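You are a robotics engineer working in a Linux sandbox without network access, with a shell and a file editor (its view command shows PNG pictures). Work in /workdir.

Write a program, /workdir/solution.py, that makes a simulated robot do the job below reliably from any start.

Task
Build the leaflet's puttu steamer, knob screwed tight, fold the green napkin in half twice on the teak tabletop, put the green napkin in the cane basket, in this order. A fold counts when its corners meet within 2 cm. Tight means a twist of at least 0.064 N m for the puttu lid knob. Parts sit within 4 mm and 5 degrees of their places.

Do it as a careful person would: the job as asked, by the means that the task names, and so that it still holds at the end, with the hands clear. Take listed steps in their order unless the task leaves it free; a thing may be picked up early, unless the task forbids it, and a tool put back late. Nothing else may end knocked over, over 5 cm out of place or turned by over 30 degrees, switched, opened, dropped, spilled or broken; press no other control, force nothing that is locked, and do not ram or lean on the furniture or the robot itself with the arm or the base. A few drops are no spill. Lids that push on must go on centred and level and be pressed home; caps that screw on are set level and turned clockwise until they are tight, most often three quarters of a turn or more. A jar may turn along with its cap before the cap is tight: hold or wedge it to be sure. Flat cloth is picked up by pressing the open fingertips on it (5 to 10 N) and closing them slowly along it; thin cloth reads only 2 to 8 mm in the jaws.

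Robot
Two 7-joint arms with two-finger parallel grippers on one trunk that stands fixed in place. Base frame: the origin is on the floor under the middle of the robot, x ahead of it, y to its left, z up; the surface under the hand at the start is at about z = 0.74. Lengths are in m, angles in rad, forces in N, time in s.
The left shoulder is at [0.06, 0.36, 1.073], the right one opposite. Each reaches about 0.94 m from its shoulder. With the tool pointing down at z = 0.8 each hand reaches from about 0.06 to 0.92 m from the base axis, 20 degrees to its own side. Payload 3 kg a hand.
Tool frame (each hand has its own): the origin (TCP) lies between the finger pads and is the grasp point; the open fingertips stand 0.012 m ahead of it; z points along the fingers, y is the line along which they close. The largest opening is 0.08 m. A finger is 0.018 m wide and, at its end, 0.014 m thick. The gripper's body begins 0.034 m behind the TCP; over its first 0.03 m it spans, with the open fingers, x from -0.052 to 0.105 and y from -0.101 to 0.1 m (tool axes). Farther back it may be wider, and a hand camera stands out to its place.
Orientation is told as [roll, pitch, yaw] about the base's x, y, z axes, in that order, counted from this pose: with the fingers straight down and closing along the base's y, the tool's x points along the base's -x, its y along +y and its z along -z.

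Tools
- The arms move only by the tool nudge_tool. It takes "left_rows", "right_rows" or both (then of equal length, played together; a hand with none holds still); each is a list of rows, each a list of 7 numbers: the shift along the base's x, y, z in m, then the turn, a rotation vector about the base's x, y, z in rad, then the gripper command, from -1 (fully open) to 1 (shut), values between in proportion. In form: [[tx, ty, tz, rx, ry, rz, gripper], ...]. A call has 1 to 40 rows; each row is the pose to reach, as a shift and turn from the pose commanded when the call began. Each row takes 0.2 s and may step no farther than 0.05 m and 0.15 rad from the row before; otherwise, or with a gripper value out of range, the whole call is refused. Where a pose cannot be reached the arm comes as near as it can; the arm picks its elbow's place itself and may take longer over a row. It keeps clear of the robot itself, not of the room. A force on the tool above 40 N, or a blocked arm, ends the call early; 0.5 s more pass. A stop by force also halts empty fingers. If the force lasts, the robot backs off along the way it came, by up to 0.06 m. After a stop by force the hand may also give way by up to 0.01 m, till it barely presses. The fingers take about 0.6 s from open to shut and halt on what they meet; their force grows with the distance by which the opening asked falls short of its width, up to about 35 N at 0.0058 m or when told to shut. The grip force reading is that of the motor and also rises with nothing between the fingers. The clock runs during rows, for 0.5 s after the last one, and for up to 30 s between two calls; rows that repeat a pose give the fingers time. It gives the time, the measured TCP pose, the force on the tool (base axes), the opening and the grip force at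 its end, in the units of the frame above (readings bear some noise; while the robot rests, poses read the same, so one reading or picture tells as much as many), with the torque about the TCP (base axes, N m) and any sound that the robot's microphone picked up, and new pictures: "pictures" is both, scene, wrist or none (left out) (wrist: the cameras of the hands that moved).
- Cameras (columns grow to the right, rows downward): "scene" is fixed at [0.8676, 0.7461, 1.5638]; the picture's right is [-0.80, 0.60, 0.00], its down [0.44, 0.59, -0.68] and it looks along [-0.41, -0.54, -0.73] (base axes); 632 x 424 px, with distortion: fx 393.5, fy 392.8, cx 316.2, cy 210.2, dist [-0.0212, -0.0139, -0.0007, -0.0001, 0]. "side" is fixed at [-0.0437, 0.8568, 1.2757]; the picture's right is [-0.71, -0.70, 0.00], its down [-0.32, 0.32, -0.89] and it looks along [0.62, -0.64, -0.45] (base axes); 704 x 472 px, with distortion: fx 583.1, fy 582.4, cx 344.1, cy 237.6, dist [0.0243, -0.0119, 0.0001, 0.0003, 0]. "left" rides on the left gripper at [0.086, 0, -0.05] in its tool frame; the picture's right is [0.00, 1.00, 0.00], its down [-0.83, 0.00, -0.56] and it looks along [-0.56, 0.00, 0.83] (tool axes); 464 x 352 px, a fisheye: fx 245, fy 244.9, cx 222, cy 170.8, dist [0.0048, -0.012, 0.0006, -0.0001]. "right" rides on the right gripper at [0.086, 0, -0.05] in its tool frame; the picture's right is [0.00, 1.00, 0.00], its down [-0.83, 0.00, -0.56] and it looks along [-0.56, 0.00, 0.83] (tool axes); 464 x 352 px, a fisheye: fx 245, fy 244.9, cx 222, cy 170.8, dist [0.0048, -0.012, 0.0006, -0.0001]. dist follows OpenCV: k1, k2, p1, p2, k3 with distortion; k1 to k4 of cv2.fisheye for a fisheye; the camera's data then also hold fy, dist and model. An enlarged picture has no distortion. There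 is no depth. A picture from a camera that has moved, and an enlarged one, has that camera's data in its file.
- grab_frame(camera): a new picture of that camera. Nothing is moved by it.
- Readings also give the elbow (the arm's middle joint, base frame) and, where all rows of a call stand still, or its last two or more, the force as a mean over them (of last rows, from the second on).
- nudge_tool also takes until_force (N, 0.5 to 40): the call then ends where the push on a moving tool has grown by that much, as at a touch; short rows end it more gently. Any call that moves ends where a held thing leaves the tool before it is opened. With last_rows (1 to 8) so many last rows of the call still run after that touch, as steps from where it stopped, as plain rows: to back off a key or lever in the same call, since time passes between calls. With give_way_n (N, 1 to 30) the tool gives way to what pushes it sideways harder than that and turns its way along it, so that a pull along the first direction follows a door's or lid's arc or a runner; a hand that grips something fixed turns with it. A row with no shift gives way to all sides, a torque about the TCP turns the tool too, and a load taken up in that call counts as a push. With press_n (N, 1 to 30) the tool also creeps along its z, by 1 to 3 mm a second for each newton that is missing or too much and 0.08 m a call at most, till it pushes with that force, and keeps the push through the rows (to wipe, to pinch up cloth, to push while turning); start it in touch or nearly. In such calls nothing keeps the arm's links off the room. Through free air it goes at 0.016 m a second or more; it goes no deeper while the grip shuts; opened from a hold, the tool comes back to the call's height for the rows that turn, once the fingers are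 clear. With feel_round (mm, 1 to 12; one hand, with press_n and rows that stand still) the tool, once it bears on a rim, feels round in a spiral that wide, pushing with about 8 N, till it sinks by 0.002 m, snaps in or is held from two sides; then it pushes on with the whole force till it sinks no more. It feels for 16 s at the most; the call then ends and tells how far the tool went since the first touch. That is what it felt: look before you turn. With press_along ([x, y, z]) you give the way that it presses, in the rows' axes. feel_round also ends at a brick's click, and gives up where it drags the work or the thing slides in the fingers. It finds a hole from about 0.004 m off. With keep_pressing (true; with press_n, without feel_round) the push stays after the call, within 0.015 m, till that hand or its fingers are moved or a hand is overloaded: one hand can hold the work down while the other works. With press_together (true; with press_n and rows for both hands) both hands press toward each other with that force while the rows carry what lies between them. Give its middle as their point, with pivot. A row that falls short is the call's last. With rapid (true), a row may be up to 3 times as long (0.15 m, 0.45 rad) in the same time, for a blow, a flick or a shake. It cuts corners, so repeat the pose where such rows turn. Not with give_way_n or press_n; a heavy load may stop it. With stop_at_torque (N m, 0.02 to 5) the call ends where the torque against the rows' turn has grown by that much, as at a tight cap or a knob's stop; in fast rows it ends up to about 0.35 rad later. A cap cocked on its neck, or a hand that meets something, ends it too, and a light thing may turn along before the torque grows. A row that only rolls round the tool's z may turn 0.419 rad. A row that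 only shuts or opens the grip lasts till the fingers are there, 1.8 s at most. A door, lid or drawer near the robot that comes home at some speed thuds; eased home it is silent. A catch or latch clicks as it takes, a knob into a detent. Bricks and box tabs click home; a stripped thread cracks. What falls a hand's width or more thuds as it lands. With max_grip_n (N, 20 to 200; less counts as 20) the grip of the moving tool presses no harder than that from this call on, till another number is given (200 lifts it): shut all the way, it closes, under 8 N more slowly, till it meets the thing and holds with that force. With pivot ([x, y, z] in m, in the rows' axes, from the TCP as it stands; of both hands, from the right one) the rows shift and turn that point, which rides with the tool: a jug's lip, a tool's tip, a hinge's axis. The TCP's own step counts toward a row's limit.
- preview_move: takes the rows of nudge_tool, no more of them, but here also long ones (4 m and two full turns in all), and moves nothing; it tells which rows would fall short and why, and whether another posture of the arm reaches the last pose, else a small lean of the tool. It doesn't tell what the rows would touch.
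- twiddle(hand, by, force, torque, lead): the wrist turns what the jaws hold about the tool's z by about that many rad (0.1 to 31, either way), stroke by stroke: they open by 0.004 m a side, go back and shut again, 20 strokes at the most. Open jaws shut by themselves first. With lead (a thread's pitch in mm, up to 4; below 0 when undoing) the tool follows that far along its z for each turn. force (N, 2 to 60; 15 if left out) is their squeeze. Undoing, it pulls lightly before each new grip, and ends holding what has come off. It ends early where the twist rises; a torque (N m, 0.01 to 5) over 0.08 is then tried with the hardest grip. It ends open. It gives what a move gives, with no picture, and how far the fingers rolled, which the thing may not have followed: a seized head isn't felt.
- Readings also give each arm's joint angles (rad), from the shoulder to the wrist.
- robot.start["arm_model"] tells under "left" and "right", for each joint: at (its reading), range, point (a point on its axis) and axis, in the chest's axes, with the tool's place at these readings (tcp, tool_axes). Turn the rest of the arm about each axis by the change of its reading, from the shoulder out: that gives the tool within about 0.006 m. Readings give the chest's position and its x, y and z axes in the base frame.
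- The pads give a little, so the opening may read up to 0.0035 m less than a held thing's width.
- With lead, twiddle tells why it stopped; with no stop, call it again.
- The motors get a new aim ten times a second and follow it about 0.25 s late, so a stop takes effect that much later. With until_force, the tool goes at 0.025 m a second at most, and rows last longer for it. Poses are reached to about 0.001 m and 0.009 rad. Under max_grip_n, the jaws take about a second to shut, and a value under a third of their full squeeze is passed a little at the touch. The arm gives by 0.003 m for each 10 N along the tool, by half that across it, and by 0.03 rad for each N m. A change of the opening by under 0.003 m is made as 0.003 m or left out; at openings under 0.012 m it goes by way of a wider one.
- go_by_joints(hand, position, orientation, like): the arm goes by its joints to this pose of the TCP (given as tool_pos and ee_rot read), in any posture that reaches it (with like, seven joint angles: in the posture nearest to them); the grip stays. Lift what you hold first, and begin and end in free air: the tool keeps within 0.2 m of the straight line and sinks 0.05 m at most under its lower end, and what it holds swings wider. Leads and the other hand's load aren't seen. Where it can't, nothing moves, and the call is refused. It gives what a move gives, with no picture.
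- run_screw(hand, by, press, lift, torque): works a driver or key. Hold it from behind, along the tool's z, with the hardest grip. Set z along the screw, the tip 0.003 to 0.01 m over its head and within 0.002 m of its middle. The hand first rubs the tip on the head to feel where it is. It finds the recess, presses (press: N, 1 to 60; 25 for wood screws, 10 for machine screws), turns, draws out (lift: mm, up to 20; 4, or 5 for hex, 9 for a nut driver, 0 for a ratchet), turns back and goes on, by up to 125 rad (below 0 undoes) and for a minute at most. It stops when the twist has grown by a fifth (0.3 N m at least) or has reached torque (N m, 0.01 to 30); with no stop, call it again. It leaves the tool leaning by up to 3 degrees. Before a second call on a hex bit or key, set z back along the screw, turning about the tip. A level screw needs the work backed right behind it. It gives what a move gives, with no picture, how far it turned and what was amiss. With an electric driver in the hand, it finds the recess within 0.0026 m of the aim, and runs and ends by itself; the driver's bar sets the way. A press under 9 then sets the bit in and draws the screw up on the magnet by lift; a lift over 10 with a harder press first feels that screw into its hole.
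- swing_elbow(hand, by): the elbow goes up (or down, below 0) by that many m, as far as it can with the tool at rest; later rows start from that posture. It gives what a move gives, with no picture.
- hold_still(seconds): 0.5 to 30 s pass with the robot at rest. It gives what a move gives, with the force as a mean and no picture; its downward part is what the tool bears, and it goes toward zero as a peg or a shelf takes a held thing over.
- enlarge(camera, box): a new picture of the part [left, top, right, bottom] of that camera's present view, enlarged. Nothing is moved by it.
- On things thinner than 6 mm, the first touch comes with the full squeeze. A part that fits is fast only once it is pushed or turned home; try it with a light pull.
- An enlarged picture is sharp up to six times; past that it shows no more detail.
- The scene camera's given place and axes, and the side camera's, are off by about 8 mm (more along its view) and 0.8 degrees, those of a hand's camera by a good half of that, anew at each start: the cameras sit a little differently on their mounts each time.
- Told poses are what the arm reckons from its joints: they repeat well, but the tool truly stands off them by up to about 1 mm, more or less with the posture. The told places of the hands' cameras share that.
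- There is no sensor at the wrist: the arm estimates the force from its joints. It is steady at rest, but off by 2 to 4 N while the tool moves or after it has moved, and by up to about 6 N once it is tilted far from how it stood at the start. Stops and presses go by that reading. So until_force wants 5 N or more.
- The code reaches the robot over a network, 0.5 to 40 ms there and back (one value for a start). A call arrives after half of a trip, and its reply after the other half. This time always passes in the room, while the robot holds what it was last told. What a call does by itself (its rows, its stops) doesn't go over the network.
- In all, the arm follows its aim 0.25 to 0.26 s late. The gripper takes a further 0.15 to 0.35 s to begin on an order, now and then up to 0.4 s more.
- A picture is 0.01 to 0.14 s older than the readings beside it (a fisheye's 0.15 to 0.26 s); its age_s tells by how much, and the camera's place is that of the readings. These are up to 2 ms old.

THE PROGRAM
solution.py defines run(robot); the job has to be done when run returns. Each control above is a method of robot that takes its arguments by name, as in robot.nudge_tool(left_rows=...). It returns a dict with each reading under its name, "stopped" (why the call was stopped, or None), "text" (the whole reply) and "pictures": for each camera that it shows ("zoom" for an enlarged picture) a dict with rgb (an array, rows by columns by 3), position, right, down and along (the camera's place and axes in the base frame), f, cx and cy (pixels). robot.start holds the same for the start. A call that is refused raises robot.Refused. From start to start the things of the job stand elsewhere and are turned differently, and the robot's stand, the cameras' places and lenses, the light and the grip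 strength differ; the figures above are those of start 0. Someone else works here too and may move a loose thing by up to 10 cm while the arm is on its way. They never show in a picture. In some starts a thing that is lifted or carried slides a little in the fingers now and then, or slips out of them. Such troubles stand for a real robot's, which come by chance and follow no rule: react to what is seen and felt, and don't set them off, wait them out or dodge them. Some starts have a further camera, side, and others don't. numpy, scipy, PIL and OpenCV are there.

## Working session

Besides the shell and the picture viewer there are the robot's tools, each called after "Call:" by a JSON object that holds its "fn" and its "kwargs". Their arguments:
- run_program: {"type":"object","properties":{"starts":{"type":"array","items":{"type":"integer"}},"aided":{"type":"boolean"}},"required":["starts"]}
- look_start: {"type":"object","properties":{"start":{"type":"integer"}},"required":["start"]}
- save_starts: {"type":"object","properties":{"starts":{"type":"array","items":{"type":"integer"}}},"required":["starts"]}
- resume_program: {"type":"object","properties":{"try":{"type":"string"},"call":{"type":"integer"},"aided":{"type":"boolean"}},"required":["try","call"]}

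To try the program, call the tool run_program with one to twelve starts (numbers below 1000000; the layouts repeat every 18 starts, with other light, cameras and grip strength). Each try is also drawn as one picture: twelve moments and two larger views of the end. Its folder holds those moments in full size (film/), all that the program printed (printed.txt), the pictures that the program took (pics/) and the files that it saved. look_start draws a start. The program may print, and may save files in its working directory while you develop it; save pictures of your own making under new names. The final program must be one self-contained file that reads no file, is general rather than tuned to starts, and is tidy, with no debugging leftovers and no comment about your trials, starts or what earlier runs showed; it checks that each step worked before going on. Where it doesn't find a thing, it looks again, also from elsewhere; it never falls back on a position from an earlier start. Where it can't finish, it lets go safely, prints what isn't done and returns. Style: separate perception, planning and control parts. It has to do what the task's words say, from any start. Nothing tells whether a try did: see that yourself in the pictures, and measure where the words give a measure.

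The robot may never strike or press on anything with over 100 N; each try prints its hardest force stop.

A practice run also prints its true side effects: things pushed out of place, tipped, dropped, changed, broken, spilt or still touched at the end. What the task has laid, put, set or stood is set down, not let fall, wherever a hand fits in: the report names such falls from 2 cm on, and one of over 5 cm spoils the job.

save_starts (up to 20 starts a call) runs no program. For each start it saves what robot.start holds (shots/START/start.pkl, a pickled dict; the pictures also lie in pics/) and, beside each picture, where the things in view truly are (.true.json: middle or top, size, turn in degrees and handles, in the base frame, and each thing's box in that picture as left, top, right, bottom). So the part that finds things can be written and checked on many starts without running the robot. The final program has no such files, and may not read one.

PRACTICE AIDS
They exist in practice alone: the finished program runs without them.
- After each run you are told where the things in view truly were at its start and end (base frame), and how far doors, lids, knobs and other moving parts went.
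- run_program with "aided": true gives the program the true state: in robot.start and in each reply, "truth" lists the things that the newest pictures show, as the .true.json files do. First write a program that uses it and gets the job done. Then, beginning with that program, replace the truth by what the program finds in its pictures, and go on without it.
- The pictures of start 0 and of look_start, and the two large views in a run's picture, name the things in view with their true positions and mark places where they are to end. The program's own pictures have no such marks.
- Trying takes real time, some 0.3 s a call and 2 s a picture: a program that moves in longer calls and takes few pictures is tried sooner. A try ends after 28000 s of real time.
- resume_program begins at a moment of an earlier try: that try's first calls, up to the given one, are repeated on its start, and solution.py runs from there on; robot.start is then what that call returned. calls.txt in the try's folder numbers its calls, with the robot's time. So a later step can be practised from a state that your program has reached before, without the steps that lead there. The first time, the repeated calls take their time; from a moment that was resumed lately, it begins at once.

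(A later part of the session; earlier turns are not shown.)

```bash
cd /workdir; cat src/66_cloth.py src/90_main.py; cat tmp/e_c5.py
```

```text
# ---------------------------------------------------------------------------
# Control: the napkin
# ---------------------------------------------------------------------------

PINCH_FORCE, PINNING_FORCE, STROKING_FORCE, HOLDING_FORCE, TAUT_FORCE = 8, 12, 4, 5, 5
LEAST_CLOTH, MOST_CLOTH = 0.0008, 0.006
CLOSING_DIP = 0.015
MOST_SKEW = 0.009
MOST_MOVES, MOST_PULLS, FUSSY_LAYS, FUSSY_FOLDS = 30, 3, 5, 2


class Folder:
    """Spreads the napkin, folds it and puts it in the basket.

    It is spread by hanging it from pinches and laying it down again. The first fold is made by hanging it from
    the ends of a midline, the second by carrying one end over onto the other. `folds` holds a frame for each
    fold made, whose x the fold faces.
    """

    def __init__(self, pilot):
        self.pilot, self.rig, self.room = pilot, pilot.rig, pilot.room
        self.folds, self.shunned, self.lips, self.margins = [], [], [], []
        self.lay_count, self.fold_count, self.stroked_faults, self.last_share = 0, 0, np.inf, 0.0

    def see(self, points):
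        self.view = self.pilot.look(points, 0.07, (0.52, 0.46, 0.58), (1.5, 1.35, 1.2))
        napkin = Napkin(Plan(self.view, points.min(axis=0) - 0.09, points.max(axis=0) + 0.09, TABLE + 0.002), self.room.front)
        self.room.napkin = napkin.outline[::10]
        return napkin

    def look(self):
        """The napkin as it lies now, sought where it was last known to be and then over the whole table."""
        sightings = itertools.chain([self.room.napkin], map(rough_napkin, self.pilot.overviews()))
        for points in filter(len, sightings):
            with contextlib.suppress(StepFailed):
                for _ in range(2):
                    napkin = self.see(points)
                    if napkin.whole:
                        return napkin
                    points = self.room.napkin
        raise StepFailed("the napkin cannot be seen whole")

    def find_basket(self):
        room = self.room
        room.basket = find_basket(self.pilot.look(room.basket @ (BASKET.corners * (1.3, 1.3, 1)), 0.08, (0.52, 0.46, 0.58), (1.5, 1.35, 1.2, 1.05)))

    def approach(self, picks, opening):
        """Bring the open hands just over their pinches; two hands come in from their own sides."""
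        rig, space = self.rig, self.pilot.space()
        if len(picks) == 1:
            self.pilot.park(other(*picks))
        for hand, pick in picks.items():
            aside = (vec(0, 0.06 if hand == "left" else -0.06, 0) + 0.05 * level(pick.R[:, 0])) * (len(picks) - 1)
            options = [space.lifted(hand, pick.shifted(aside * share), height) for share in (1, 0.5, 0) for height in (0.9, 0.98, 0.85)]
            self.pilot.travel(hand, options[np.argmax(space.ease(hand, options, FULL_OPENING)[0].clip(None, 0.5))])
        rig.opening.update({hand: opening for hand in picks})
        rig.glide({hand: [pick.raised(0.06)] for hand, pick in picks.items()})

    def work_jaws(self, hands, openings, ahead, dip=0.0):
        """Take the fingers through the openings.

        The hands follow along ahead, so that the trailing fingers stay in place, and tip so as to dip the leading ones.
        """
        rig, steps = self.rig, {}
        for hand in hands:
            shares = (np.array(openings) - rig.opening[hand]) / (openings[-1] - rig.opening[hand])
            change = np.r_[ahead * (openings[-1] - rig.opening[hand]) / 2, dip * np.cross(UP, ahead)]
            steps[hand] = [(rig.pose(hand).nudged(share * change), opening) for share, opening in zip(shares, openings)]
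        return rig.play(steps, go_on=True)

    def pinch(self, carry):
        """Press the fingertips on the cloth and close them."""
        rig, hang, picks = self.rig, carry.hang, carry.picks
        rig.glide({hand: [pick.raised(0.003)] for hand, pick in picks.items()}, within=0.0014, lever=0.16, speed=0.12)
        unloaded, opening = rig.loads(picks), hang.opening
        for attempt in range(5):
            rig.bear_down(unloaded, PINNING_FORCE if hang.pinned else PINCH_FORCE, 0.003 * (attempt == 0), evenly=hang.pinned)
            openings = np.linspace(opening, 0.014, int(max(opening - 0.014, 0) / (0.005 if hang.pinned else 0.009)) + 1)[1:]
            jammed = self.work_jaws(picks, [*openings, 0.0, 0.0], hang.edge.R[:, 0] * hang.pinned, CLOSING_DIP * (attempt == 0))["stopped"]
            opening = min(map(rig.width, picks))
            if not jammed or opening < 0.012:
                break
            rig.opening.update({hand: rig.width(hand) for hand in picks})
        for _ in range(3):
            if max(map(rig.width, picks)) > MOST_CLOTH:
                rig.jaws(picks, 0.0, 0.0)
        if not self.holding(picks):
            raise StepFailed("a pinch came up empty")

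    def holding(self, hands):
        return all(self.rig.width(hand) > LEAST_CLOTH for hand in hands)

    def draw_taut(self, carry):
        """Part the hands till the held edge pulls; gives the span at which it is straight but not strained."""
        rig = self.rig
        tops = {hand: path[:1] for hand, path in carry.descent(carry.widest_span()).items()}
        pulled = rig.follow(tops, speed=0.02, until_force=TAUT_FORCE)["stopped"]
        return max(carry.hang.span, norm(rig.pose("left").p - rig.pose("right").p) - 0.015 * bool(pulled))

    def smooth_out(self, carry, ahead):
        """Open the fingers on the cloth: the trailing ones stay in place while the leading ones stroke it out ahead."""
        rig, space, hands = self.rig, self.pilot.space(), list(carry.sides)
        openings = (carry.hang.opening - 0.008,) * carry.hang.pinned + (0.044, 0.034)
        widest = next((opening for opening in openings if has_way_ahead(space, list(map(rig.pose, hands)), ahead, opening)), PARTING)
        if not carry.hang.pinned:
            rig.bear_down(rig.loads(hands), STROKING_FORCE, 0.003)
        self.work_jaws(hands, [*np.arange(0.012, widest - 0.003, 0.008), widest, widest], ahead)

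    def brush_out(self, hands, ahead):
        """Let go of an edge that is curled back over the cloth, and brush it out flat as far as there is room."""
        rig, space = self.rig, self.pilot.space()
        poses = [rig.pose(hand) for hand in hands]
        opening, way = next((choice for choice in ((BRUSH_OPENING, BRUSH), (PARTING, BRUSH), (PARTING, BRUSH / 2))
                             if has_way_ahead(space, poses, ahead, *choice)), (PARTING, 0.0))
        slope = poses[0].R[:, 1] * np.sign(poses[0].R[:, 1] @ ahead)
        self.work_jaws(hands, [*np.arange(0.014, opening - 0.003, 0.008), opening, opening], slope)
        rig.follow({hand: [rig.pose(hand).shifted(ahead * way)] for hand in hands}, speed=0.04)

    def hold_down(self, hang, sides):
        """Set the fingertips lightly on the cloth."""
        rig, poses = self.rig, {hand: pinching(self.room, hang, side) for hand, side in sides.items()}
        rig.opening.update({hand: hang.opening for hand in sides})
        rig.follow({hand: [pose.raised(0.035)] for hand, pose in poses.items()}, rest=2)
        rig.glide({hand: [pose.raised(0.006)] for hand, pose in poses.items()}, within=0.002, lever=0.16, speed=0.06)
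        rig.bear_down(rig.loads(sides), HOLDING_FORCE, 0.002)

    def pull_out(self, hang, sides, length):
        """Hold the lower layers down with the leading finger, which stays in place, and draw the top one toward it with the other."""
        self.approach({hand: pinching(self.room, hang, side) for hand, side in sides.items()}, hang.opening)
        try:
            self.hold_down(hang, sides)
            openings = np.linspace(hang.opening, hang.opening - length, int(length / 0.004) + 1)[1:]
            self.work_jaws(sides, [*openings, openings[-1], openings[-1]], -hang.edge.R[:, 0])
        finally:
            self.withdraw(sides)

    def press_out(self, hang, sides):
        """Hold the cloth down with one finger of each hand, which stays in place, and stroke it out backward with the other."""
        rig = self.rig
        self.hold_down(hang, sides)
        openings, steps = np.r_[np.linspace(PRESS_OPENING, FULL_OPENING, 10), FULL_OPENING, FULL_OPENING], {}
        for hand in sides:
            start = rig.pose(hand)
            way = -start.R[:, 1] * np.sign(start.R[:, 1] @ hang.edge.R[:, 0])
            steps[hand] = [(start.shifted(way * (reached - PRESS_OPENING) / 2), asked) for reached, asked in itertools.pairwise(openings)]
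        rig.play(steps, go_on=True)
        self.let_go(sides)

    def let_go(self, hands):
        """Part the fingers, if they are still shut, and raise them off the cloth."""
        rig = self.rig
        if min(rig.opening[hand] for hand in hands) < PARTING:
            rig.jaws(hands, 0.014, PARTING, PARTING)
        rig.follow({hand: [rig.pose(hand).raised(0.045)] for hand in hands}, speed=0.1)

    def withdraw(self, hands):
        rig = self.rig
        if min(rig.pose(hand).p[2] for hand in hands) < TABLE + 0.05 or min(rig.opening[hand] for hand in hands) < PARTING:
            self.let_go(hands)
        rig.opening.update({hand: FULL_OPENING for hand in hands})
        rig.follow({hand: [rig.pose(hand).shifted(0.04 * level(rig.pose(hand).R[:, 0]) + UP * 0.08)] for hand in hands})

    def miss(self, paths, stop):
        return max(norm(path[stop].p - self.rig.pose(hand).p) for hand, path in paths.items())

    def lower(self, carry, descent):
        """Follow the descent; where the hands cannot, they go back down the way that they came."""
        self.rig.follow(descent, speed=0.12, rest=1, go_on=True)
        if self.miss(descent, -1) > 0.02:
            trail = {hand: [carry.picks[hand].raised(0.015), *hoist, *descent[hand]] for hand, hoist in carry.hoist.items()}
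            nearest = min(range(len(next(iter(trail.values())))), key=lambda stop: self.miss(trail, stop))
            self.rig.follow({hand: path[max(0, nearest - 1)::-1] for hand, path in trail.items()}, speed=0.12, go_on=True)
            raise StepFailed("the hands could not follow their way")
        if not self.holding(descent):
            raise StepFailed("the napkin slipped out of the fingers")

    def peel(self, carry):
        """Raise a pinned edge a little; it is put down again unless the table is bare where it lay."""
        rig, hands = self.rig, list(carry.sides)
        rig.follow(carry.peel, speed=0.08, rest=1, go_on=True)
        covered = [green_share(self.pilot.glance(hand), spots) for hand, spots in carry.vacated.items() if len(spots) > 50]
        if not self.holding(hands) or max(covered, default=0) > 0.1:
            rig.follow(carry.hands([carry.held.raised(0.02), carry.held.raised(0.004)], carry.hang.span), speed=0.08, go_on=True)
            self.smooth_out(carry, carry.held.R[:, 0])
            raise StepFailed("a layer stayed on the table")

    def carry_out(self, carry):
        """Take the napkin up and lay it down as planned; if that fails, it is set down and let go."""
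        hang, hands, hoist = carry.hang, list(carry.sides), carry.hoist
        turning_over, ahead = isinstance(carry, Turnover), carry.lay.end.R[:, 0]
        self.approach(carry.picks, hang.opening)
        try:
            self.pinch(carry)
            if turning_over:
                self.peel(carry)
            self.rig.follow(hoist, speed=0.1 if hang.pinned else 0.16, rest=0 if turning_over else 4, go_on=True)
            if not turning_over:
                self.room.napkin = carry.lay.end @ hang.footprint
            is_up = self.holding(hands) and self.miss(hoist, -1) < 0.01
            self.lower(carry, carry.descent(self.draw_taut(carry) if hang.slack and is_up else hang.span))
            if turning_over:
                self.let_go(hands)
                for start, _ in carry.pressings:
                    self.press_out(start, carry.sides)
            elif hang.flipped:
                self.brush_out(hands, ahead)
            else:
                self.smooth_out(carry, ahead)
        finally:
            self.withdraw(hands)

    def stroke(self, hand, path):
        """Pass the shut fingers just over the cloth."""
        rig, (first, last) = self.rig, path
        self.approach({hand: first}, 0.0)
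        rig.glide({hand: [first.raised(0.02)]}, within=0.001)
        rig.follow({hand: [first, last, last.raised(0.03)]}, speed=0.06)
        rig.opening[hand] = FULL_OPENING
        rig.follow({hand: [last.raised(0.1)]})

    def open_flaps(self, lines):
        hand = LOOKER
        for line in lines:
            if stroke := plan_stroke(self.pilot.space(), line, hand):
                hand = stroke[0]
                self.lips.append(line[1])
                self.stroke(*stroke)

    def iron(self, napkin):
        for hang, sides in plan_ironing(self.pilot.space(), napkin, self.folds):
            self.approach({hand: pinching(self.room, hang, side) for hand, side in sides.items()}, PRESS_OPENING)
            try:
                self.press_out(hang, sides)
            finally:
                self.withdraw(sides)

    def relay(self, carry):
        """Lay the napkin out anew; the next hang has to be another one than this."""
        if carry is None:
            self.shunned = []
            raise StepFailed("the hands have no room to take the napkin")
        hang, end = carry.hang, carry.lay.end
        self.shunned.append(hang)
        self.lay_count, self.stroked_faults = self.lay_count + 1, np.inf
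        self.carry_out(carry)
        self.shunned, self.lips = [replace(hang, edge=end)], [end @ vec(0.03, hang.offset + way * hang.width / 2, 0) for way in (1, -1)]

    def improve(self, napkin):
        """One move on a napkin that is not folded: spread it, open its corners or, once it is flat, fold it."""
        space, carry = self.pilot.space(), None
        skimming = napkin.share < min(0.7, self.last_share + 0.03)
        self.last_share = 0.0 if skimming else napkin.share
        if napkin.is_folded(0):
            sheet = Sheet(napkin)
            lines, faults = stroke_lines(sheet), (sheet.gaps[:, 1:] - 0.008).clip(0).sum()
            if lines and faults < 0.6 * self.stroked_faults and sheet.gaps.max() > FLAT_ENOUGH:
                self.stroked_faults = faults
                self.open_flaps(lines)
                return
            carry = plan_first_fold(space, sheet, FLAT_ENOUGH + 0.001 * np.clip(self.lay_count - 3, 0, 2), self.lips, self.lay_count < FUSSY_LAYS)
            if carry:
                self.margins = [sheet.margin(carry.hang.edge.R @ way) for way in ((1, 0, 0), (0, 1, 0), (0, -1, 0))]
                self.fold_once(carry)
                return
            carry = plan_smoothing(space, sheet, self.shunned)
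        self.relay(carry or plan_spreading(space, napkin, self.shunned, skimming))

    def fold_once(self, carry):
        self.carry_out(carry)
        napkin, self.shunned, self.fold_count = self.look(), [], self.fold_count + 1
        if not napkin.is_folded(1) or (self.fold_count <= FUSSY_FOLDS and skew(napkin, carry.lay.end) > MOST_SKEW):
            raise StepFailed("the corners of the first fold do not meet")
        self.folds = [carry.lay.end]
        self.iron(napkin)

    def fold_again(self, napkin):
        carry = plan_second_fold(self.pilot.space(), napkin, self.folds[0], self.shunned)
        if carry is None:
            self.folds = []
            raise StepFailed("the hands have no room for the second fold")
        self.shunned.append(carry.hang)
        self.carry_out(carry)
        self.folds, self.shunned = [*self.folds, carry.fold], []
        self.even_out()

    def even_out(self):
        """Draw the top layer of the twice-folded napkin out until its corner lies on the others."""
        for _ in range(MOST_PULLS):
            napkin = self.look()
            pull = napkin.is_folded(2) and plan_evening(self.pilot.space(), LooseCorner.of(napkin, self.folds, self.margins))
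            if not pull:
                return
            self.pull_out(*pull)

    def stow(self, napkin):
        carry = plan_stowing(self.pilot.space(), napkin, self.folds)
        if carry is None:
            self.folds = []
            raise StepFailed("the hands have no room to put the napkin in the basket")
        self.carry_out(carry)
        self.folds = [carry.lay.end @ carry.hang.edge.inverse() @ fold for fold in self.folds]
        self.even_out()

    def advance(self):
        """Look at the napkin and make the next move; tells whether it lies folded in the basket."""
        napkin = self.look()
        while self.folds and not napkin.is_folded(len(self.folds)):
            print(f"Fold {len(self.folds)} is not neat and has to be made again.")
            self.folds.pop()
        if len(self.folds) == 2:
            self.find_basket()
            if self.room.in_basket(napkin.outline).all():
                return True
        (self.improve, self.fold_again, self.stow)[len(self.folds)](napkin)
        return False

    def fold_and_stow(self):
        for _ in range(MOST_MOVES):
            try:
                if self.advance():
                    return
            except StepFailed as trouble:
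                print(f"Handling the napkin: {trouble}.")
        raise StepFailed("the napkin did not come to lie folded in the basket")


# ---------------------------------------------------------------------------
# The job
# ---------------------------------------------------------------------------

def run(robot):
    pilot = Pilot(robot)
    steps = {"find the things on the table": pilot.survey, "build the steamer": Builder(pilot).build,
             "fold the napkin and put it in the basket": Folder(pilot).fold_and_stow}
    try:
        for name, step in list(steps.items()):
            step()
            del steps[name]
        print("The steamer is built and the napkin lies folded in the basket.")
    except StepFailed as trouble:
        print(f"Giving up: {trouble}. Not done: {'; '.join(steps)}.")
    finally:
        for hand in HANDS:
            with contextlib.suppress(StepFailed):
                pilot.park(hand)
KEEP=[False]
def seed(P): return int(os.getcwd().split('start')[-1])
@guarded
def run(P):
    global PULL_DIP,STOWING_DIP
    PULL_DIP=(0.014,0.028)[seed(P)//18%2]; log('dips',PULL_DIP,STOWING_DIP)
    short_survey(P); move_pot(P); F=Folder(P)
    for i in range(24):
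        if time.time()-T0>(1500 if not F.folds else 2050): break
        try:
            if F.advance(): log('STOWED',spread(corners())); return
        except StepFailed as e: print(e)
    F.look()
```

```bash
cd /workdir; cat src/30_napkin.py
```

```text
# ---------------------------------------------------------------------------
# Perception: the napkin
# ---------------------------------------------------------------------------

NAPKIN_SIDE = 0.36
HALF = NAPKIN_SIDE / 2
PLAID_STRIPE, PLAID_PERIOD, PLAID_MARGIN = 0.011, 0.05, 0.03
OUTLINE_STEP = 0.002
SQUARE = np.array([(1, -1), (1, 1), (-1, 1), (-1, -1)])
HEMS = HALF * np.linspace(np.roll(SQUARE, 1, axis=0), SQUARE, 6, axis=1)


@dataclass(frozen=True, eq=False)
class Tip:
    """A point of the outline that sticks out, the two edges that leave it, and how much it looks like a corner."""
    index: int
    p: np.ndarray
    edges: np.ndarray
    likeness: float

    @property
    def may_be_corner(self):
        return self.likeness > 0.5 or self.edges[0] @ self.edges[1] > 0

    @property
    def inward(self):
        return unit(self.edges.sum(axis=0))


def is_green(warmth, yellowness):
    return (yellowness > 0.35) & (warmth < 0.3)


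def napkin_patch(plan):
    green = plan.morph(plan.seen & is_green(plan.warmth, plan.yellowness), cv2.MORPH_OPEN, 0.003)
    body = largest_patch(plan.morph(green, cv2.MORPH_CLOSE, 0.021))
    if body.sum() * plan.step ** 2 < 0.004:
        raise StepFailed("the napkin is not in sight")
    return body


def rough_napkin(view):
    """Points round the napkin, wherever on the table the view shows it; none where it does not."""
    plan = whole_table(view)
    try:
        return plan.outline(napkin_patch(plan))[::10]
    except StepFailed:
        return np.empty((0, 3))


def green_share(view, points):
    colours = sample(view.colours, view.project(points))
    return np.mean(is_green(colours[:, WARMTH], colours[:, YELLOWNESS]))


def evenly_spaced(loop, spacing):
    loop = ndimage.gaussian_filter1d(loop, 1.0, axis=0, mode="wrap")
    loop = np.r_[loop, loop[:1]]
    along = np.r_[0, np.cumsum(norm(np.diff(loop, axis=0)))]
    return np.stack([np.interp(np.arange(0, along[-1], spacing), along, values) for values in loop.T], axis=1)


class Napkin:
    """The napkin as it lies; its outline runs anticlockwise."""

    def __init__(self, plan, front):
        self.plan = plan
        body = napkin_patch(plan)
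        cloth = plan.seen & (plan.warmth < LEAST_WARMTH) & plan.morph(body, cv2.MORPH_DILATE, 0.025) & (body | (plan.grid[..., 0] > front + 0.004))
        self.mask = largest_patch(plan.morph(cloth, cv2.MORPH_OPEN, 0.003) | body)
        self.share = self.mask.sum() * plan.step ** 2 / NAPKIN_SIDE ** 2
        self.whole = not (plan.morph(self.mask, cv2.MORPH_DILATE, 0.007) & ~np.pad(plan.seen[1:-1, 1:-1], 1)).any()
        self.stripes = np.clip(1.25 - 1.5 * plan.yellowness / np.percentile(plan.yellowness[body], 65), 0, 1) * self.mask
        self.outline = evenly_spaced(plan.outline(self.mask), OUTLINE_STEP)
        self.middle = plan.grid[self.mask].mean(axis=0)
        self.tangents = unit(np.roll(self.outline, -6, axis=0) - np.roll(self.outline, 6, axis=0))

    def run(self, index, steps):
        return np.take(self.outline, index + np.asarray(steps), axis=0, mode="wrap")

    def tips(self):
        ahead, behind = np.roll(self.outline, -12, axis=0) - self.outline, np.roll(self.outline, 12, axis=0) - self.outline
        sharpness = np.where(np.cross(ahead, behind)[:, 2] > 0, (unit(ahead) * unit(behind)).sum(axis=1), -1)
        peaks = (sharpness > -0.85) & (sharpness == ndimage.maximum_filter1d(sharpness, 17, mode="wrap"))
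        return [self.tip_at(i) for i in np.flatnonzero(peaks)]

    def tip_at(self, index):
        runs = [self.run(index, way * np.arange(3, 24)) for way in (1, -1)]
        edges = np.array([unit(run[-8:].mean(axis=0) - run[:8].mean(axis=0)) for run in runs])
        first, second = (run.mean(axis=0) for run in runs)
        meeting = first + edges[0] * np.linalg.lstsq(edges.T, second - first, rcond=None)[0][0]
        point = meeting if norm(meeting - self.outline[index]) < 0.006 else self.outline[index]
        return Tip(index, point, edges, self.corner_likeness(point, edges))

    def corner_likeness(self, point, edges):
        """How well the plaid at a tip matches that of a corner which lies flat (1 at best)."""
        u, v = np.meshgrid(*[np.arange(0.003, 0.056, 0.002)] * 2)
        patch = point + u[..., None] * edges[0] + v[..., None] * edges[1]
        stripes, inside = self.plan.at(self.stripes, patch), self.plan.at(self.mask, patch)
        best = 0.0
        for first, second in itertools.product(np.arange(0.021, 0.039, 0.002), repeat=2):
            pattern = np.maximum(np.abs(u - first) < PLAID_STRIPE / 2, np.abs(v - second) < PLAID_STRIPE / 2)
            best = max(best, np.corrcoef(pattern.ravel(), stripes.ravel() + 1e-9 * u.ravel())[0, 1])
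        return best * inside.mean() * np.clip(2 - 2 * abs(edges[0] @ edges[1]) / 0.8, 0, 1)

    def hem(self):
        """For each point of the outline, whether a stripe keeps beside it as it does along a hem."""
        depths = np.arange(0.006, 0.056, 0.002)
        across = self.plan.at(self.stripes, self.outline[:, None] + depths[:, None] * np.cross(UP, self.tangents)[:, None])
        across = ndimage.median_filter(across, size=(17, 1), mode="wrap")
        likeness = np.array([across[:, np.abs(depths - margin) < 0.0035].mean(axis=1) - 2 * across[:, np.abs(depths - margin) > 0.009].mean(axis=1)
                             for margin in (0.022, 0.025, 0.032, 0.035)])
        steady = ndimage.grey_opening(likeness, size=(1, 23), mode="wrap").max(axis=0) > 0.3
        return ndimage.grey_closing(steady, size=13, mode="wrap")

    def is_folded(self, times):
        """Whether the outline is the rectangle that so many folds leave and, if there are any, no flap lies on top."""
        sides = bounding_rectangle(self.outline)[1]
        expected = vec(NAPKIN_SIDE if times < 2 else HALF, NAPKIN_SIDE if times < 1 else HALF)
        fits = self.share * NAPKIN_SIDE ** 2 > (0.88, 0.88, 0.8)[times] * sides.prod() and (sides > 0.87 * expected).all() and (sides < expected + 0.022).all()
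        return bool(fits and (times == 0 or Plaid(self).broken_share < 0.03))

    def corners_round(self, facing):
        """The corners of a folded napkin, anticlockwise; the first two end the side that faces the x of that frame."""
        middle = bounding_rectangle(self.outline)[0]
        middle = frame(middle.p, heading(facing.R[:, 0]) + wrap(4 * (heading(middle.R[:, 0]) - heading(facing.R[:, 0]))) / 4)
        corners = []
        for signs in SQUARE:
            local = (middle.inverse() @ self.outline)[:, :2] * signs
            depths = local.max(axis=0) - local
            beside = [(depths[:, 1 - axis] > 0.008) & (depths[:, 1 - axis] < 0.045) & (depths[:, axis] < 0.06) for axis in (0, 1)]
            corners.append([*(signs * [np.percentile(local[near, axis], 75) if near.any() else local[:, axis].max() for axis, near in enumerate(beside)]), 0])
        return middle @ np.array(corners)


class Plaid:
    """The stripes on the napkin's upper face. Cloth coordinates run along them from a crossing near the middle."""

    def __init__(self, napkin):
        plan, wave = napkin.plan, 2 * np.pi / PLAID_PERIOD
        points, weights = plan.grid[napkin.mask][::11], napkin.stripes[napkin.mask][::11]
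        angles = np.radians(np.arange(180))
        strength = np.abs((weights - weights.mean()) @ np.exp(1j * wave * points[:, :2] @ [np.cos(angles), np.sin(angles)]))
        self.napkin, self.frame = napkin, frame(napkin.middle, angles[np.argmax(strength[:90] + strength[90:])])
        self.steps = np.arange(-0.23, 0.23, 0.002)
        local = np.dstack([*np.meshgrid(self.steps, self.steps, indexing="ij"), np.zeros((len(self.steps),) * 2)])
        stripes = plan.at((napkin.stripes - 0.3).clip(0) * plan.morph(napkin.mask, cv2.MORPH_ERODE, 0.013), self.frame @ local)
        self.warp = np.zeros_like(local)
        for axis, along in enumerate(((1, 9), (9, 1))):
            phases = ndimage.gaussian_filter(ndimage.grey_opening(stripes, along) * np.exp(-1j * wave * local[..., axis]), 8, truncate=8)
            self.warp[..., axis] = (np.angle(phases.sum()) + np.angle(phases / phases.sum())) / wave

    def warp_at(self, local):
        cells = np.clip(np.round((local[..., :2] - self.steps[0]) / 0.002).astype(int), 0, len(self.steps) - 1)
        return self.warp[cells[..., 0], cells[..., 1]]

    def coordinates(self, points):
        local = self.frame.inverse() @ points
        return (local + self.warp_at(local))[..., :2]

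    def axis_toward(self, direction):
        """The one of the four ways along the stripes that is nearest to the direction."""
        local = direction @ self.frame.R
        return self.frame.R @ (np.sign(local) * (np.abs(local) == np.abs(local).max()))

    def set_back(self, corner, outward, sideways, margin):
        """How far a hem of the top layer lies inside a corner of the outline; the margin is that between the hem and its stripe."""
        reach = self.coordinates(corner - 0.02 * (outward + sideways)) @ (outward @ self.frame.R)[:2] + 0.02
        return (reach - margin + 0.007) % PLAID_PERIOD - 0.007

    def broken_share(self):
        """The share of the face where the pattern is broken, as by a flap that lies on top."""
        napkin, plan = self.napkin, self.napkin.plan
        local = self.frame.inverse() @ plan.grid
        warp = np.dstack([cv2.GaussianBlur(self.warp_at(local)[..., axis] * napkin.mask, (0, 0), 25) for axis in (0, 1)])
        coordinates = local[..., :2] + warp / (cv2.GaussianBlur(napkin.mask * 1.0, (0, 0), 25)[..., None] + 1e-9)
        off_stripe = np.abs((coordinates + PLAID_PERIOD / 2) % PLAID_PERIOD - PLAID_PERIOD / 2).min(axis=2)
        wrong = np.where(napkin.stripes > 0.5, off_stripe > 0.009, (off_stripe < 0.002) & (napkin.stripes < 0.3))
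        return plan.morph(wrong & plan.morph(napkin.mask, cv2.MORPH_ERODE, 0.011), cv2.MORPH_OPEN, 0.003).sum() / napkin.mask.sum()


class Sheet(Plaid):
    """A napkin that lies about flat, measured by its plaid.

    `shortfall` tells, for points all round the hem, how much cloth is missing there because it is turned over or under.
    """

    def __init__(self, napkin):
        super().__init__(napkin)
        outline, middles = self.coordinates(napkin.outline), []
        for axis in (0, 1):
            reaches = vec(*(np.percentile(way * outline[way * outline[:, axis] > np.abs(outline[:, 1 - axis]), axis], 80) for way in (1, -1)))
            middles.append(min((-0.005, 0.005), key=lambda shift: np.sqrt(np.abs(reaches - (HALF + shift, HALF - shift))).sum()))
        self.centre = np.array(middles)
        self.seen = cKDTree(outline - self.centre)

    def place(self, coordinates):
        """Where the cloth with these coordinates, counted from the napkin's middle, lies or would lie if it were flat."""
        local = np.insert(self.centre + coordinates, 2, 0.0, axis=-1)
        return self.frame @ (local - self.warp_at(local - self.warp_at(local)))

    def margin(self, outward):
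        """The distance between the hem that faces that way and the stripe beside it."""
        return PLAID_MARGIN + self.centre @ (self.axis_toward(outward) @ self.frame.R)[:2]

    def shortfall(self, coordinates):
        return self.seen.query(coordinates)[0]

    def lack(self, coordinates):
        """The way from the nearest point of the outline to these coordinates."""
        return coordinates - self.seen.data[self.seen.query(coordinates)[1]]

    def gaps(self):
        """The shortfalls along each of the four hems."""
        return self.shortfall(HEMS)
```

```bash
cd /workdir; cat src/60_rig.py; cat tmp/c_common.py; cat tmp/cl_short.py; cat tmp/e_f1.py
```

```text
# ---------------------------------------------------------------------------
# Control: the robot's calls
# ---------------------------------------------------------------------------

ROW_TIME = 0.2
MAX_ROWS = 40
ARM_STIFFNESS, WRIST_STIFFNESS = 4500, 40
EVEN_LEVER = 0.012
NEAR_MISS = 0.02


class Rig:
    """The robot with its latest readings, moved by absolute poses."""

    def __init__(self, robot):
        self.robot = robot
        self.readings = dict(robot.start)
        chest = Pose(np.array(self.readings["chest position"]), np.array(self.readings["chest axes"]).T)
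        self.arms = {hand: ArmModel(robot.start["arm_model"][hand], chest) for hand in HANDS}
        self.opening = {hand: FULL_OPENING if self.width(hand) > 0.02 else 0.0 for hand in HANDS}

    def call(self, control, **arguments):
        try:
            reply = getattr(self.robot, control)(**arguments)
        except self.robot.Refused as refusal:
            raise StepFailed(f"{control} was refused: {refusal}") from refusal
        self.readings.update(reply)
        return reply

    def pose(self, hand):
        axes = Rotation.from_euler("xyz", self.readings[hand + "_ee_rot"]).as_matrix() @ FINGERS_DOWN
        return Pose(np.array(self.readings[hand + "_tool_pos"]), axes)

    def joints(self, hand):
        return np.array(self.readings[hand + "_joint angles"])

    def width(self, hand):
        return self.readings[hand + "_grip_width"]

    def force(self, hand):
        return np.array(self.readings[hand + "_wrist_force"])

    def wait(self, seconds):
        self.call("hold_still", seconds=seconds)

    def play(self, steps, go_on=False, **options):
        """Play {hand: [(pose, opening), ...]} and give the last reply; with go_on, neither a loss of what is held nor a near miss ends it."""
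        total, done = len(next(iter(steps.values()))), 0
        while True:
            rows = {}
            for hand, row_goals in steps.items():
                start = self.pose(hand)
                rows[hand] = np.array([np.r_[pose.p - start.p, turn_vector(pose.R @ start.R.T), 1 - 2 * opening / FULL_OPENING]
                                       for pose, opening in row_goals[done:done + MAX_ROWS]])
                if done and norm(rows[hand][0, :3]) > 0.045:
                    return self.play({hand: [(self.pose(hand).blend(goals[done][0], 0.5), goals[done][1]), *goals[done:]]
                                      for hand, goals in steps.items()}, go_on, **options)
            turned = np.max([norm(r[:, 3:6]) for r in rows.values()], axis=0)
            count = int(np.argmax(turned > 2.8)) or len(turned)
            reply = self.call("nudge_tool", **{hand + "_rows": r[:count].tolist() for hand, r in rows.items()}, **options)
            short = re.search(r"out of reach.*?row (\d+)", reply["text"])
            cut = re.search(r"row (\d+).*left the tool", reply["stopped"] or "") or (not reply["stopped"] and short)
            done += int(cut[1]) if go_on and cut else count
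            for hand, row_goals in steps.items():
                self.opening[hand] = row_goals[done - 1][1]
            if go_on and cut:
                reply["stopped"] = None
            miss = max(norm(self.pose(hand).p - row_goals[done - 1][0].p) for hand, row_goals in steps.items())
            if done == total or reply["stopped"] or (short and not (go_on and miss < NEAR_MISS)):
                return reply

    def follow(self, paths, speed=0.2, spin=0.6, rest=0, **options):
        """Take the hands through their waypoints {hand: [pose, ...]} together."""
        steps = {hand: [] for hand in paths}
        legs = {hand: list(itertools.pairwise([self.pose(hand), *path])) for hand, path in paths.items()}
        for leg in zip(*legs.values()):
            seconds = max(max(norm(b.p - a.p) / speed, norm(turn_vector(b.R @ a.R.T)) / spin) for a, b in leg)
            count = max(1, int(np.ceil(seconds / ROW_TIME - 0.1)))
            for hand, (a, b) in zip(paths, leg):
                steps[hand] += [(a.blend(b, (i + 1) / count), self.opening[hand]) for i in range(count)]
        return self.play({hand: rows + rows[-1:] * rest for hand, rows in steps.items()}, **options)

    def glide(self, paths, within=0.003, lever=0.06, **options):
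        """As follow, but the hands have to arrive; a small miss is corrected. A miss in angle counts with the lever."""
        for _ in range(3):
            reply = self.follow(paths, **options)
            paths = {hand: path[-1:] for hand, path in paths.items()}
            miss = max(max(norm(self.pose(hand).p - goal.p), lever * norm(turn_vector(self.pose(hand).R @ goal.R.T)))
                       for hand, (goal,) in paths.items())
            if reply["stopped"] or miss < within or "out of reach" in reply["text"]:
                break
        if reply["stopped"] or miss > 0.006:
            raise StepFailed(f"a hand did not get to its place ({reply['stopped'] or 'out of reach'})")

    def move(self, hand, *path, **options):
        return self.glide({hand: path}, **options)

    def swing(self, hand, pose):
        """Go to a pose in free air, by the joints where the arm has to change its posture."""
        joints, margin = (x[0] for x in self.arms[hand].solve([pose]))
        if margin < 0:
            raise StepFailed(f"the {hand} hand cannot reach {np.round(pose.p, 2)}")
        angles = Rotation.from_matrix(pose.R @ FINGERS_DOWN).as_euler("xyz")
        self.call("go_by_joints", hand=hand, position=pose.p.tolist(), orientation=angles.tolist(), like=joints.tolist())

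    def load(self, hand):
        """The upward force on the fingertips, and the torque that tips the hand from one of them onto the other."""
        force, tool = self.force(hand), self.pose(hand)
        torque = self.readings[hand + "_wrist_torque"] - np.cross(FINGERTIP * tool.R[:, 2], force)
        return vec(force[2], torque @ tool.R[:, 0])

    def loads(self, hands):
        return {hand: self.load(hand) for hand in hands}

    def bear_down(self, unloaded, force, gap, evenly=False):
        """Press the fingertips, which stand over a surface by about the gap, on it till the loads {hand: load} have grown by that force.

        Evenly, the hands also tip till both of their fingers bear.
        """
        for step in range(9):
            missing = {hand: (vec(force, 0) - self.load(hand) + idle) * (1, evenly) for hand, idle in unloaded.items()}
            if (np.abs(list(missing.values())) < (min(0.35 * force, 3), EVEN_LEVER * force)).all():
                return
            steps = {}
            for hand, (push, torque) in missing.items():
                tool, depth = self.pose(hand), np.clip(push / ARM_STIFFNESS, -0.002, 0.002) + gap * (step == 0)
                steps[hand] = [(tool.nudged(np.r_[-depth * UP, -torque / WRIST_STIFFNESS * tool.R[:, 0]]), self.opening[hand])]
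            self.play(steps, go_on=True)

    def jaws(self, hands, *openings, **options):
        """Take the fingers of the hands through the openings."""
        return self.play({hand: [(self.pose(hand), opening) for opening in openings] for hand in hands}, go_on=True, **options)


SH={'n':0}
def corners(): return np.array(TRUTH['green napkin']['own_corners'])
def snap(g):
    g.call('grab_frame',camera='scene'); return corners()
mm=lambda x:np.round(1000*np.asarray(x)).astype(int).tolist()
def wrist(g,name,hands=HANDS,box=(110,90,340,350)):
    for h in hands: cv2.imwrite(name+h[0]+'.png',g.call('enlarge',camera=h,box=list(box))['pictures']['zoom']['rgb'][:,:,::-1])
def spread(c): return sorted(mm([norm(c[i]-c[j]) for i,j in itertools.combinations(range(4),2)]))
_look=Folder.look
def look(F):
    N=_look(F); SH['n']+=1; name=SH['name']='n%02d'%SH['n']; SH['N']=N; SH['view']=F.view; keep(name,F.view); extra=''
    c=corners() if 'green napkin' in TRUTH else None
    if N.is_folded(0) and c is not None:
        S=Sheet(N); ideal=S.place(SQUARE*HALF); k=[int(np.argmin(norm(c-p))) for p in ideal]
        extra='sheet '+' '.join('%d:s%.0f/d%.0f/z%.0f'%(k[i],1000*s,1000*norm(level(c[k[i]]-ideal[i])),1000*(c[k[i],2]-F.room.floor(c[k[i]]))-1) for i,s in sorted(enumerate(S.shortfall(SQUARE*HALF)),key=lambda e:k[e[0]]))+' hems %s'%mm(S.gaps[:,1:-1].max(axis=1))
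    elif (F.folds or SH.get('kind') in('fold','turn','stow')) and c is not None: extra='d %s z %s'%(spread(c),mm(c[:,2]-.741))
    cv2.imwrite(name+'.png',draw_nap(N,F.view,TRUTH))
    if F.folds or SH.get('kind')=='fold': zoom_at(F.rig,name+'_s',N.middle,.24 if len(F.folds)<2 else .14)
    log('LOOK',name,'%.2f'%N.share,'f%d'%len(F.folds),int(N.is_folded(len(F.folds))),mm(bounding_rectangle(N.outline)[1]),extra,'#%d'%F.rig.ncall,'t%.0f'%F.rig.readings['time'],'real %.0f'%(time.time()-T0)); return N
Folder.look=look
_co=Folder.carry_out
def carry_out(F,C):
    name=SH['name']; H=C.hang; im=draw_nap(SH['N'],SH['view'],TRUTH,list(H.points)); D=lambda q:np.degrees(heading(q.R[:,0]))
    kind='turn' if isinstance(C,Turnover) else 'stow' if H.pinned else 'fold' if H.length<.2 else 'one' if not H.span else 'thru' if H.slack>.041 else 'hem'
    SH['kind']=kind; kind+='P'*C.lay.plough+'F'*H.flipped+'S'*(H.opening==SKIM_OPENING)
    log(' PLAN',kind,'span %.3f'%H.span,'%.0f>%.0f'%(D(H.edge),D(C.lay.end)),mm(C.lay.end.p[:2]-[F.room.front,0]),'run %.2f'%C.lay.run,H.splays or '',''.join(h[0] for h in C.sides))
    cv2.putText(im,'%s %.0f>%.0f'%(kind,D(H.edge),D(C.lay.end)),(90,im.shape[0]-8),0,.8,(255,255,255),2); cv2.imwrite(name+'.png',im)
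    _co(F,C)
Folder.carry_out=carry_out
_stroke=Folder.open_flaps
def stroke(F,lines):
    im=draw_nap(SH['N'],SH['view'],TRUTH); I=lambda p:tuple(np.round(SH['N'].plan.cells(np.array(p))).astype(int)); ok=[]
    for l in lines:
        s=plan_stroke(F.pilot.space(),l,'left'); ok.append(s[0][0] if s else '-'); cv2.arrowedLine(im,I(l[0]),I(l[1]),(255,255,0) if s else (0,0,255),1)
    cv2.imwrite(SH['name']+'.png',im); log(' STROKE',''.join(ok)); _stroke(F,lines)
Folder.open_flaps=stroke
_iron=Folder.iron
def iron(F,N):
    log(' IRON'); _iron(F,N)
Folder.iron=iron
_bd=Rig.bear_down; BD=[]
def bd(g,unl,force,gap,**k):
    n=g.ncall; _bd(g,unl,force,gap,**k); BD[:]=[g.ncall-n,[round(1000*(g.pose(h).p[2]-TABLE)) for h in unl],[np.round(g.load(h)-u,2).tolist() for h,u in unl.items()],[round(float(g.pose(h).R[2,1]),3) for h in unl]]
Rig.bear_down=bd
_po=Folder.press_out
def po(F,H,sides):
    _po(F,H,sides); log('  press',''.join(h[0] for h in sides),*BD)
Folder.press_out=po
_skew=skew
def skew(N,f):
    r=_skew(N,f); log('  skew',mm(r)); return r
_taut=Folder.draw_taut
def taut(s,c):
    r=_taut(s,c); log('  taut %.3f -> %.3f'%(c.hang.span,r)); return r
Folder.draw_taut=taut
_pinch=Folder.pinch
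def pinch(s,c):
    try: _pinch(s,c)
    finally: log('  pinch',[s.rig.width(h) for h in c.sides],'z',[round(1000*float(s.rig.pose(h).p[2]-c.picks[h].p[2]),1) for h in c.sides],*(BD if c.hang.pinned else []),'#%d'%s.rig.ncall)
Folder.pinch=pinch
_brush=Folder.brush_out
def brush(s,hands,ahead):
    p=s.rig.pose(hands[0]).p; _brush(s,hands,ahead); log('  brush %.3f open %.3f'%((s.rig.pose(hands[0]).p-p)@ahead,s.rig.opening[hands[0]]))
Folder.brush_out=brush
_share=green_share
def green_share(v,p):
    r=_share(v,p); log('  covered %.2f'%r); return r
_look2=Folder.look
def look2(F):
    N=_look2(F)
    if len(F.folds)==2 and N.is_folded(2) and 'green napkin' in TRUTH:
        K=LooseCorner.of(N,F.folds,F.margins); c=corners(); d=(K.p-c)@K.outward.T
        log('   back',mm(K.set_backs),'true',*['%d(%d,%d,%d)'%(i,*mm(d[i]),mm(c[i,2]-F.room.floor(c[i]))-1) for i in range(4)],'xy',mm(norm((c[:,None]-c)[...,:2]).max()),'3d',mm(norm(c[:,None]-c).max()))
    return N
Folder.look=look2
_pull=Folder.pull_out
def pull(F,H,sides,length):
    try: _pull(F,H,sides,length)
    finally: log(' PULL',*sides,mm(length),'dir %.0f'%np.degrees(heading(H.edge.R[:,0])),'dip',H.dip,H.splays[0],*BD)
Folder.pull_out=pull
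_lower=Folder.lower
def lower_(F,C,D):
    w=[F.rig.width(h) for h in C.sides]
    if SH['kind']=='stow': zoom_at(F.rig,SH['name']+'_h',np.mean([F.rig.pose(h).p for h in C.sides],axis=0)-UP*.08,.18)
    try: _lower(F,C,D)
    finally:
        if C.hang.pinned: log('  held',w,[F.rig.width(h) for h in C.sides])
Folder.lower=lower_
def short_survey(P):
    R=P.room; o=P.overlook()
    V=P.look_round(R.board @ (BOARD.corners * (1.15, 1.5, 1)), 0.02, (0.42, 0.38, 0.46), (1.2, 1.35, 1.05), 3)
    board=fit({BOARD:R.board},[o]+V,(.012,.008,.005,.003,.002,.0015),mount=P.mount)[BOARD]
    vars(R).update(vars(find_room(o)), board=board, napkin=rough_napkin(o)); R.parts={S:tpose(S) for S in PARTS}
    log('mount',P.mount.error*1000,'front',R.front)
def move_pot(P):
    g=P.rig; R=P.room; L='left'; site=building_site(P.space()); S=P.space([POT]); pot=R.parts[POT]
    ys=ALL_ROUND; a=[Pose(pot.p+UP*.091,pointing_down(y)) for y in ys]; b=[Pose(site+UP*.091,pointing_down(y)) for y in ys]
    ea,eb=S.ease(L,a,.05)[0],S.ease(L,b,.05)[0]; i=np.argmax(np.minimum(ea,eb))
    g.jaws([L],.01); P.travel(L,a[i].raised(.06)); g.move(L,a[i],speed=.08); g.jaws([L],.03,.04,.05,.08)
    g.move(L,a[i].raised(.15)); g.move(L,b[i].raised(.15)); g.move(L,b[i].raised(.015)); g.follow({L:[b[i].raised(-.015)]},until_force=6)
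    g.jaws([L],.015); g.move(L,b[i].raised(.12)); g.jaws([L],.08)
    R.parts[POT]=Pose(site,np.eye(3))
def print(*a): log('PRINT',*a); builtins.print(*a)
KEEP=[False]
def seed(P): return int(os.getcwd().split('start')[-1])
@guarded
def run(P):
    import traceback
    KEEP[0]=False
    P.survey(); log('mount',P.mount.error*1000,'front',P.room.front)
    for S in PARTS: tcheck('survey',S,P.room.parts.get(S))
    B=Builder(P)
    try: B.build(); log('BUILT t',P.rig.readings['time'],'#%d'%P.rig.ncall)
    except Exception: log(traceback.format_exc())
    F=Folder(P)
    for i in range(MOST_MOVES):
        if time.time()-T0>CAP: log('CAPPED'); break
        try:
            if F.advance(): log('STOWED',spread(corners())); break
        except StepFailed as e: print('Handling the napkin: %s.'%e)
        except Exception: log(traceback.format_exc())
    for h in HANDS: P.park(h)
CAP=4300
```

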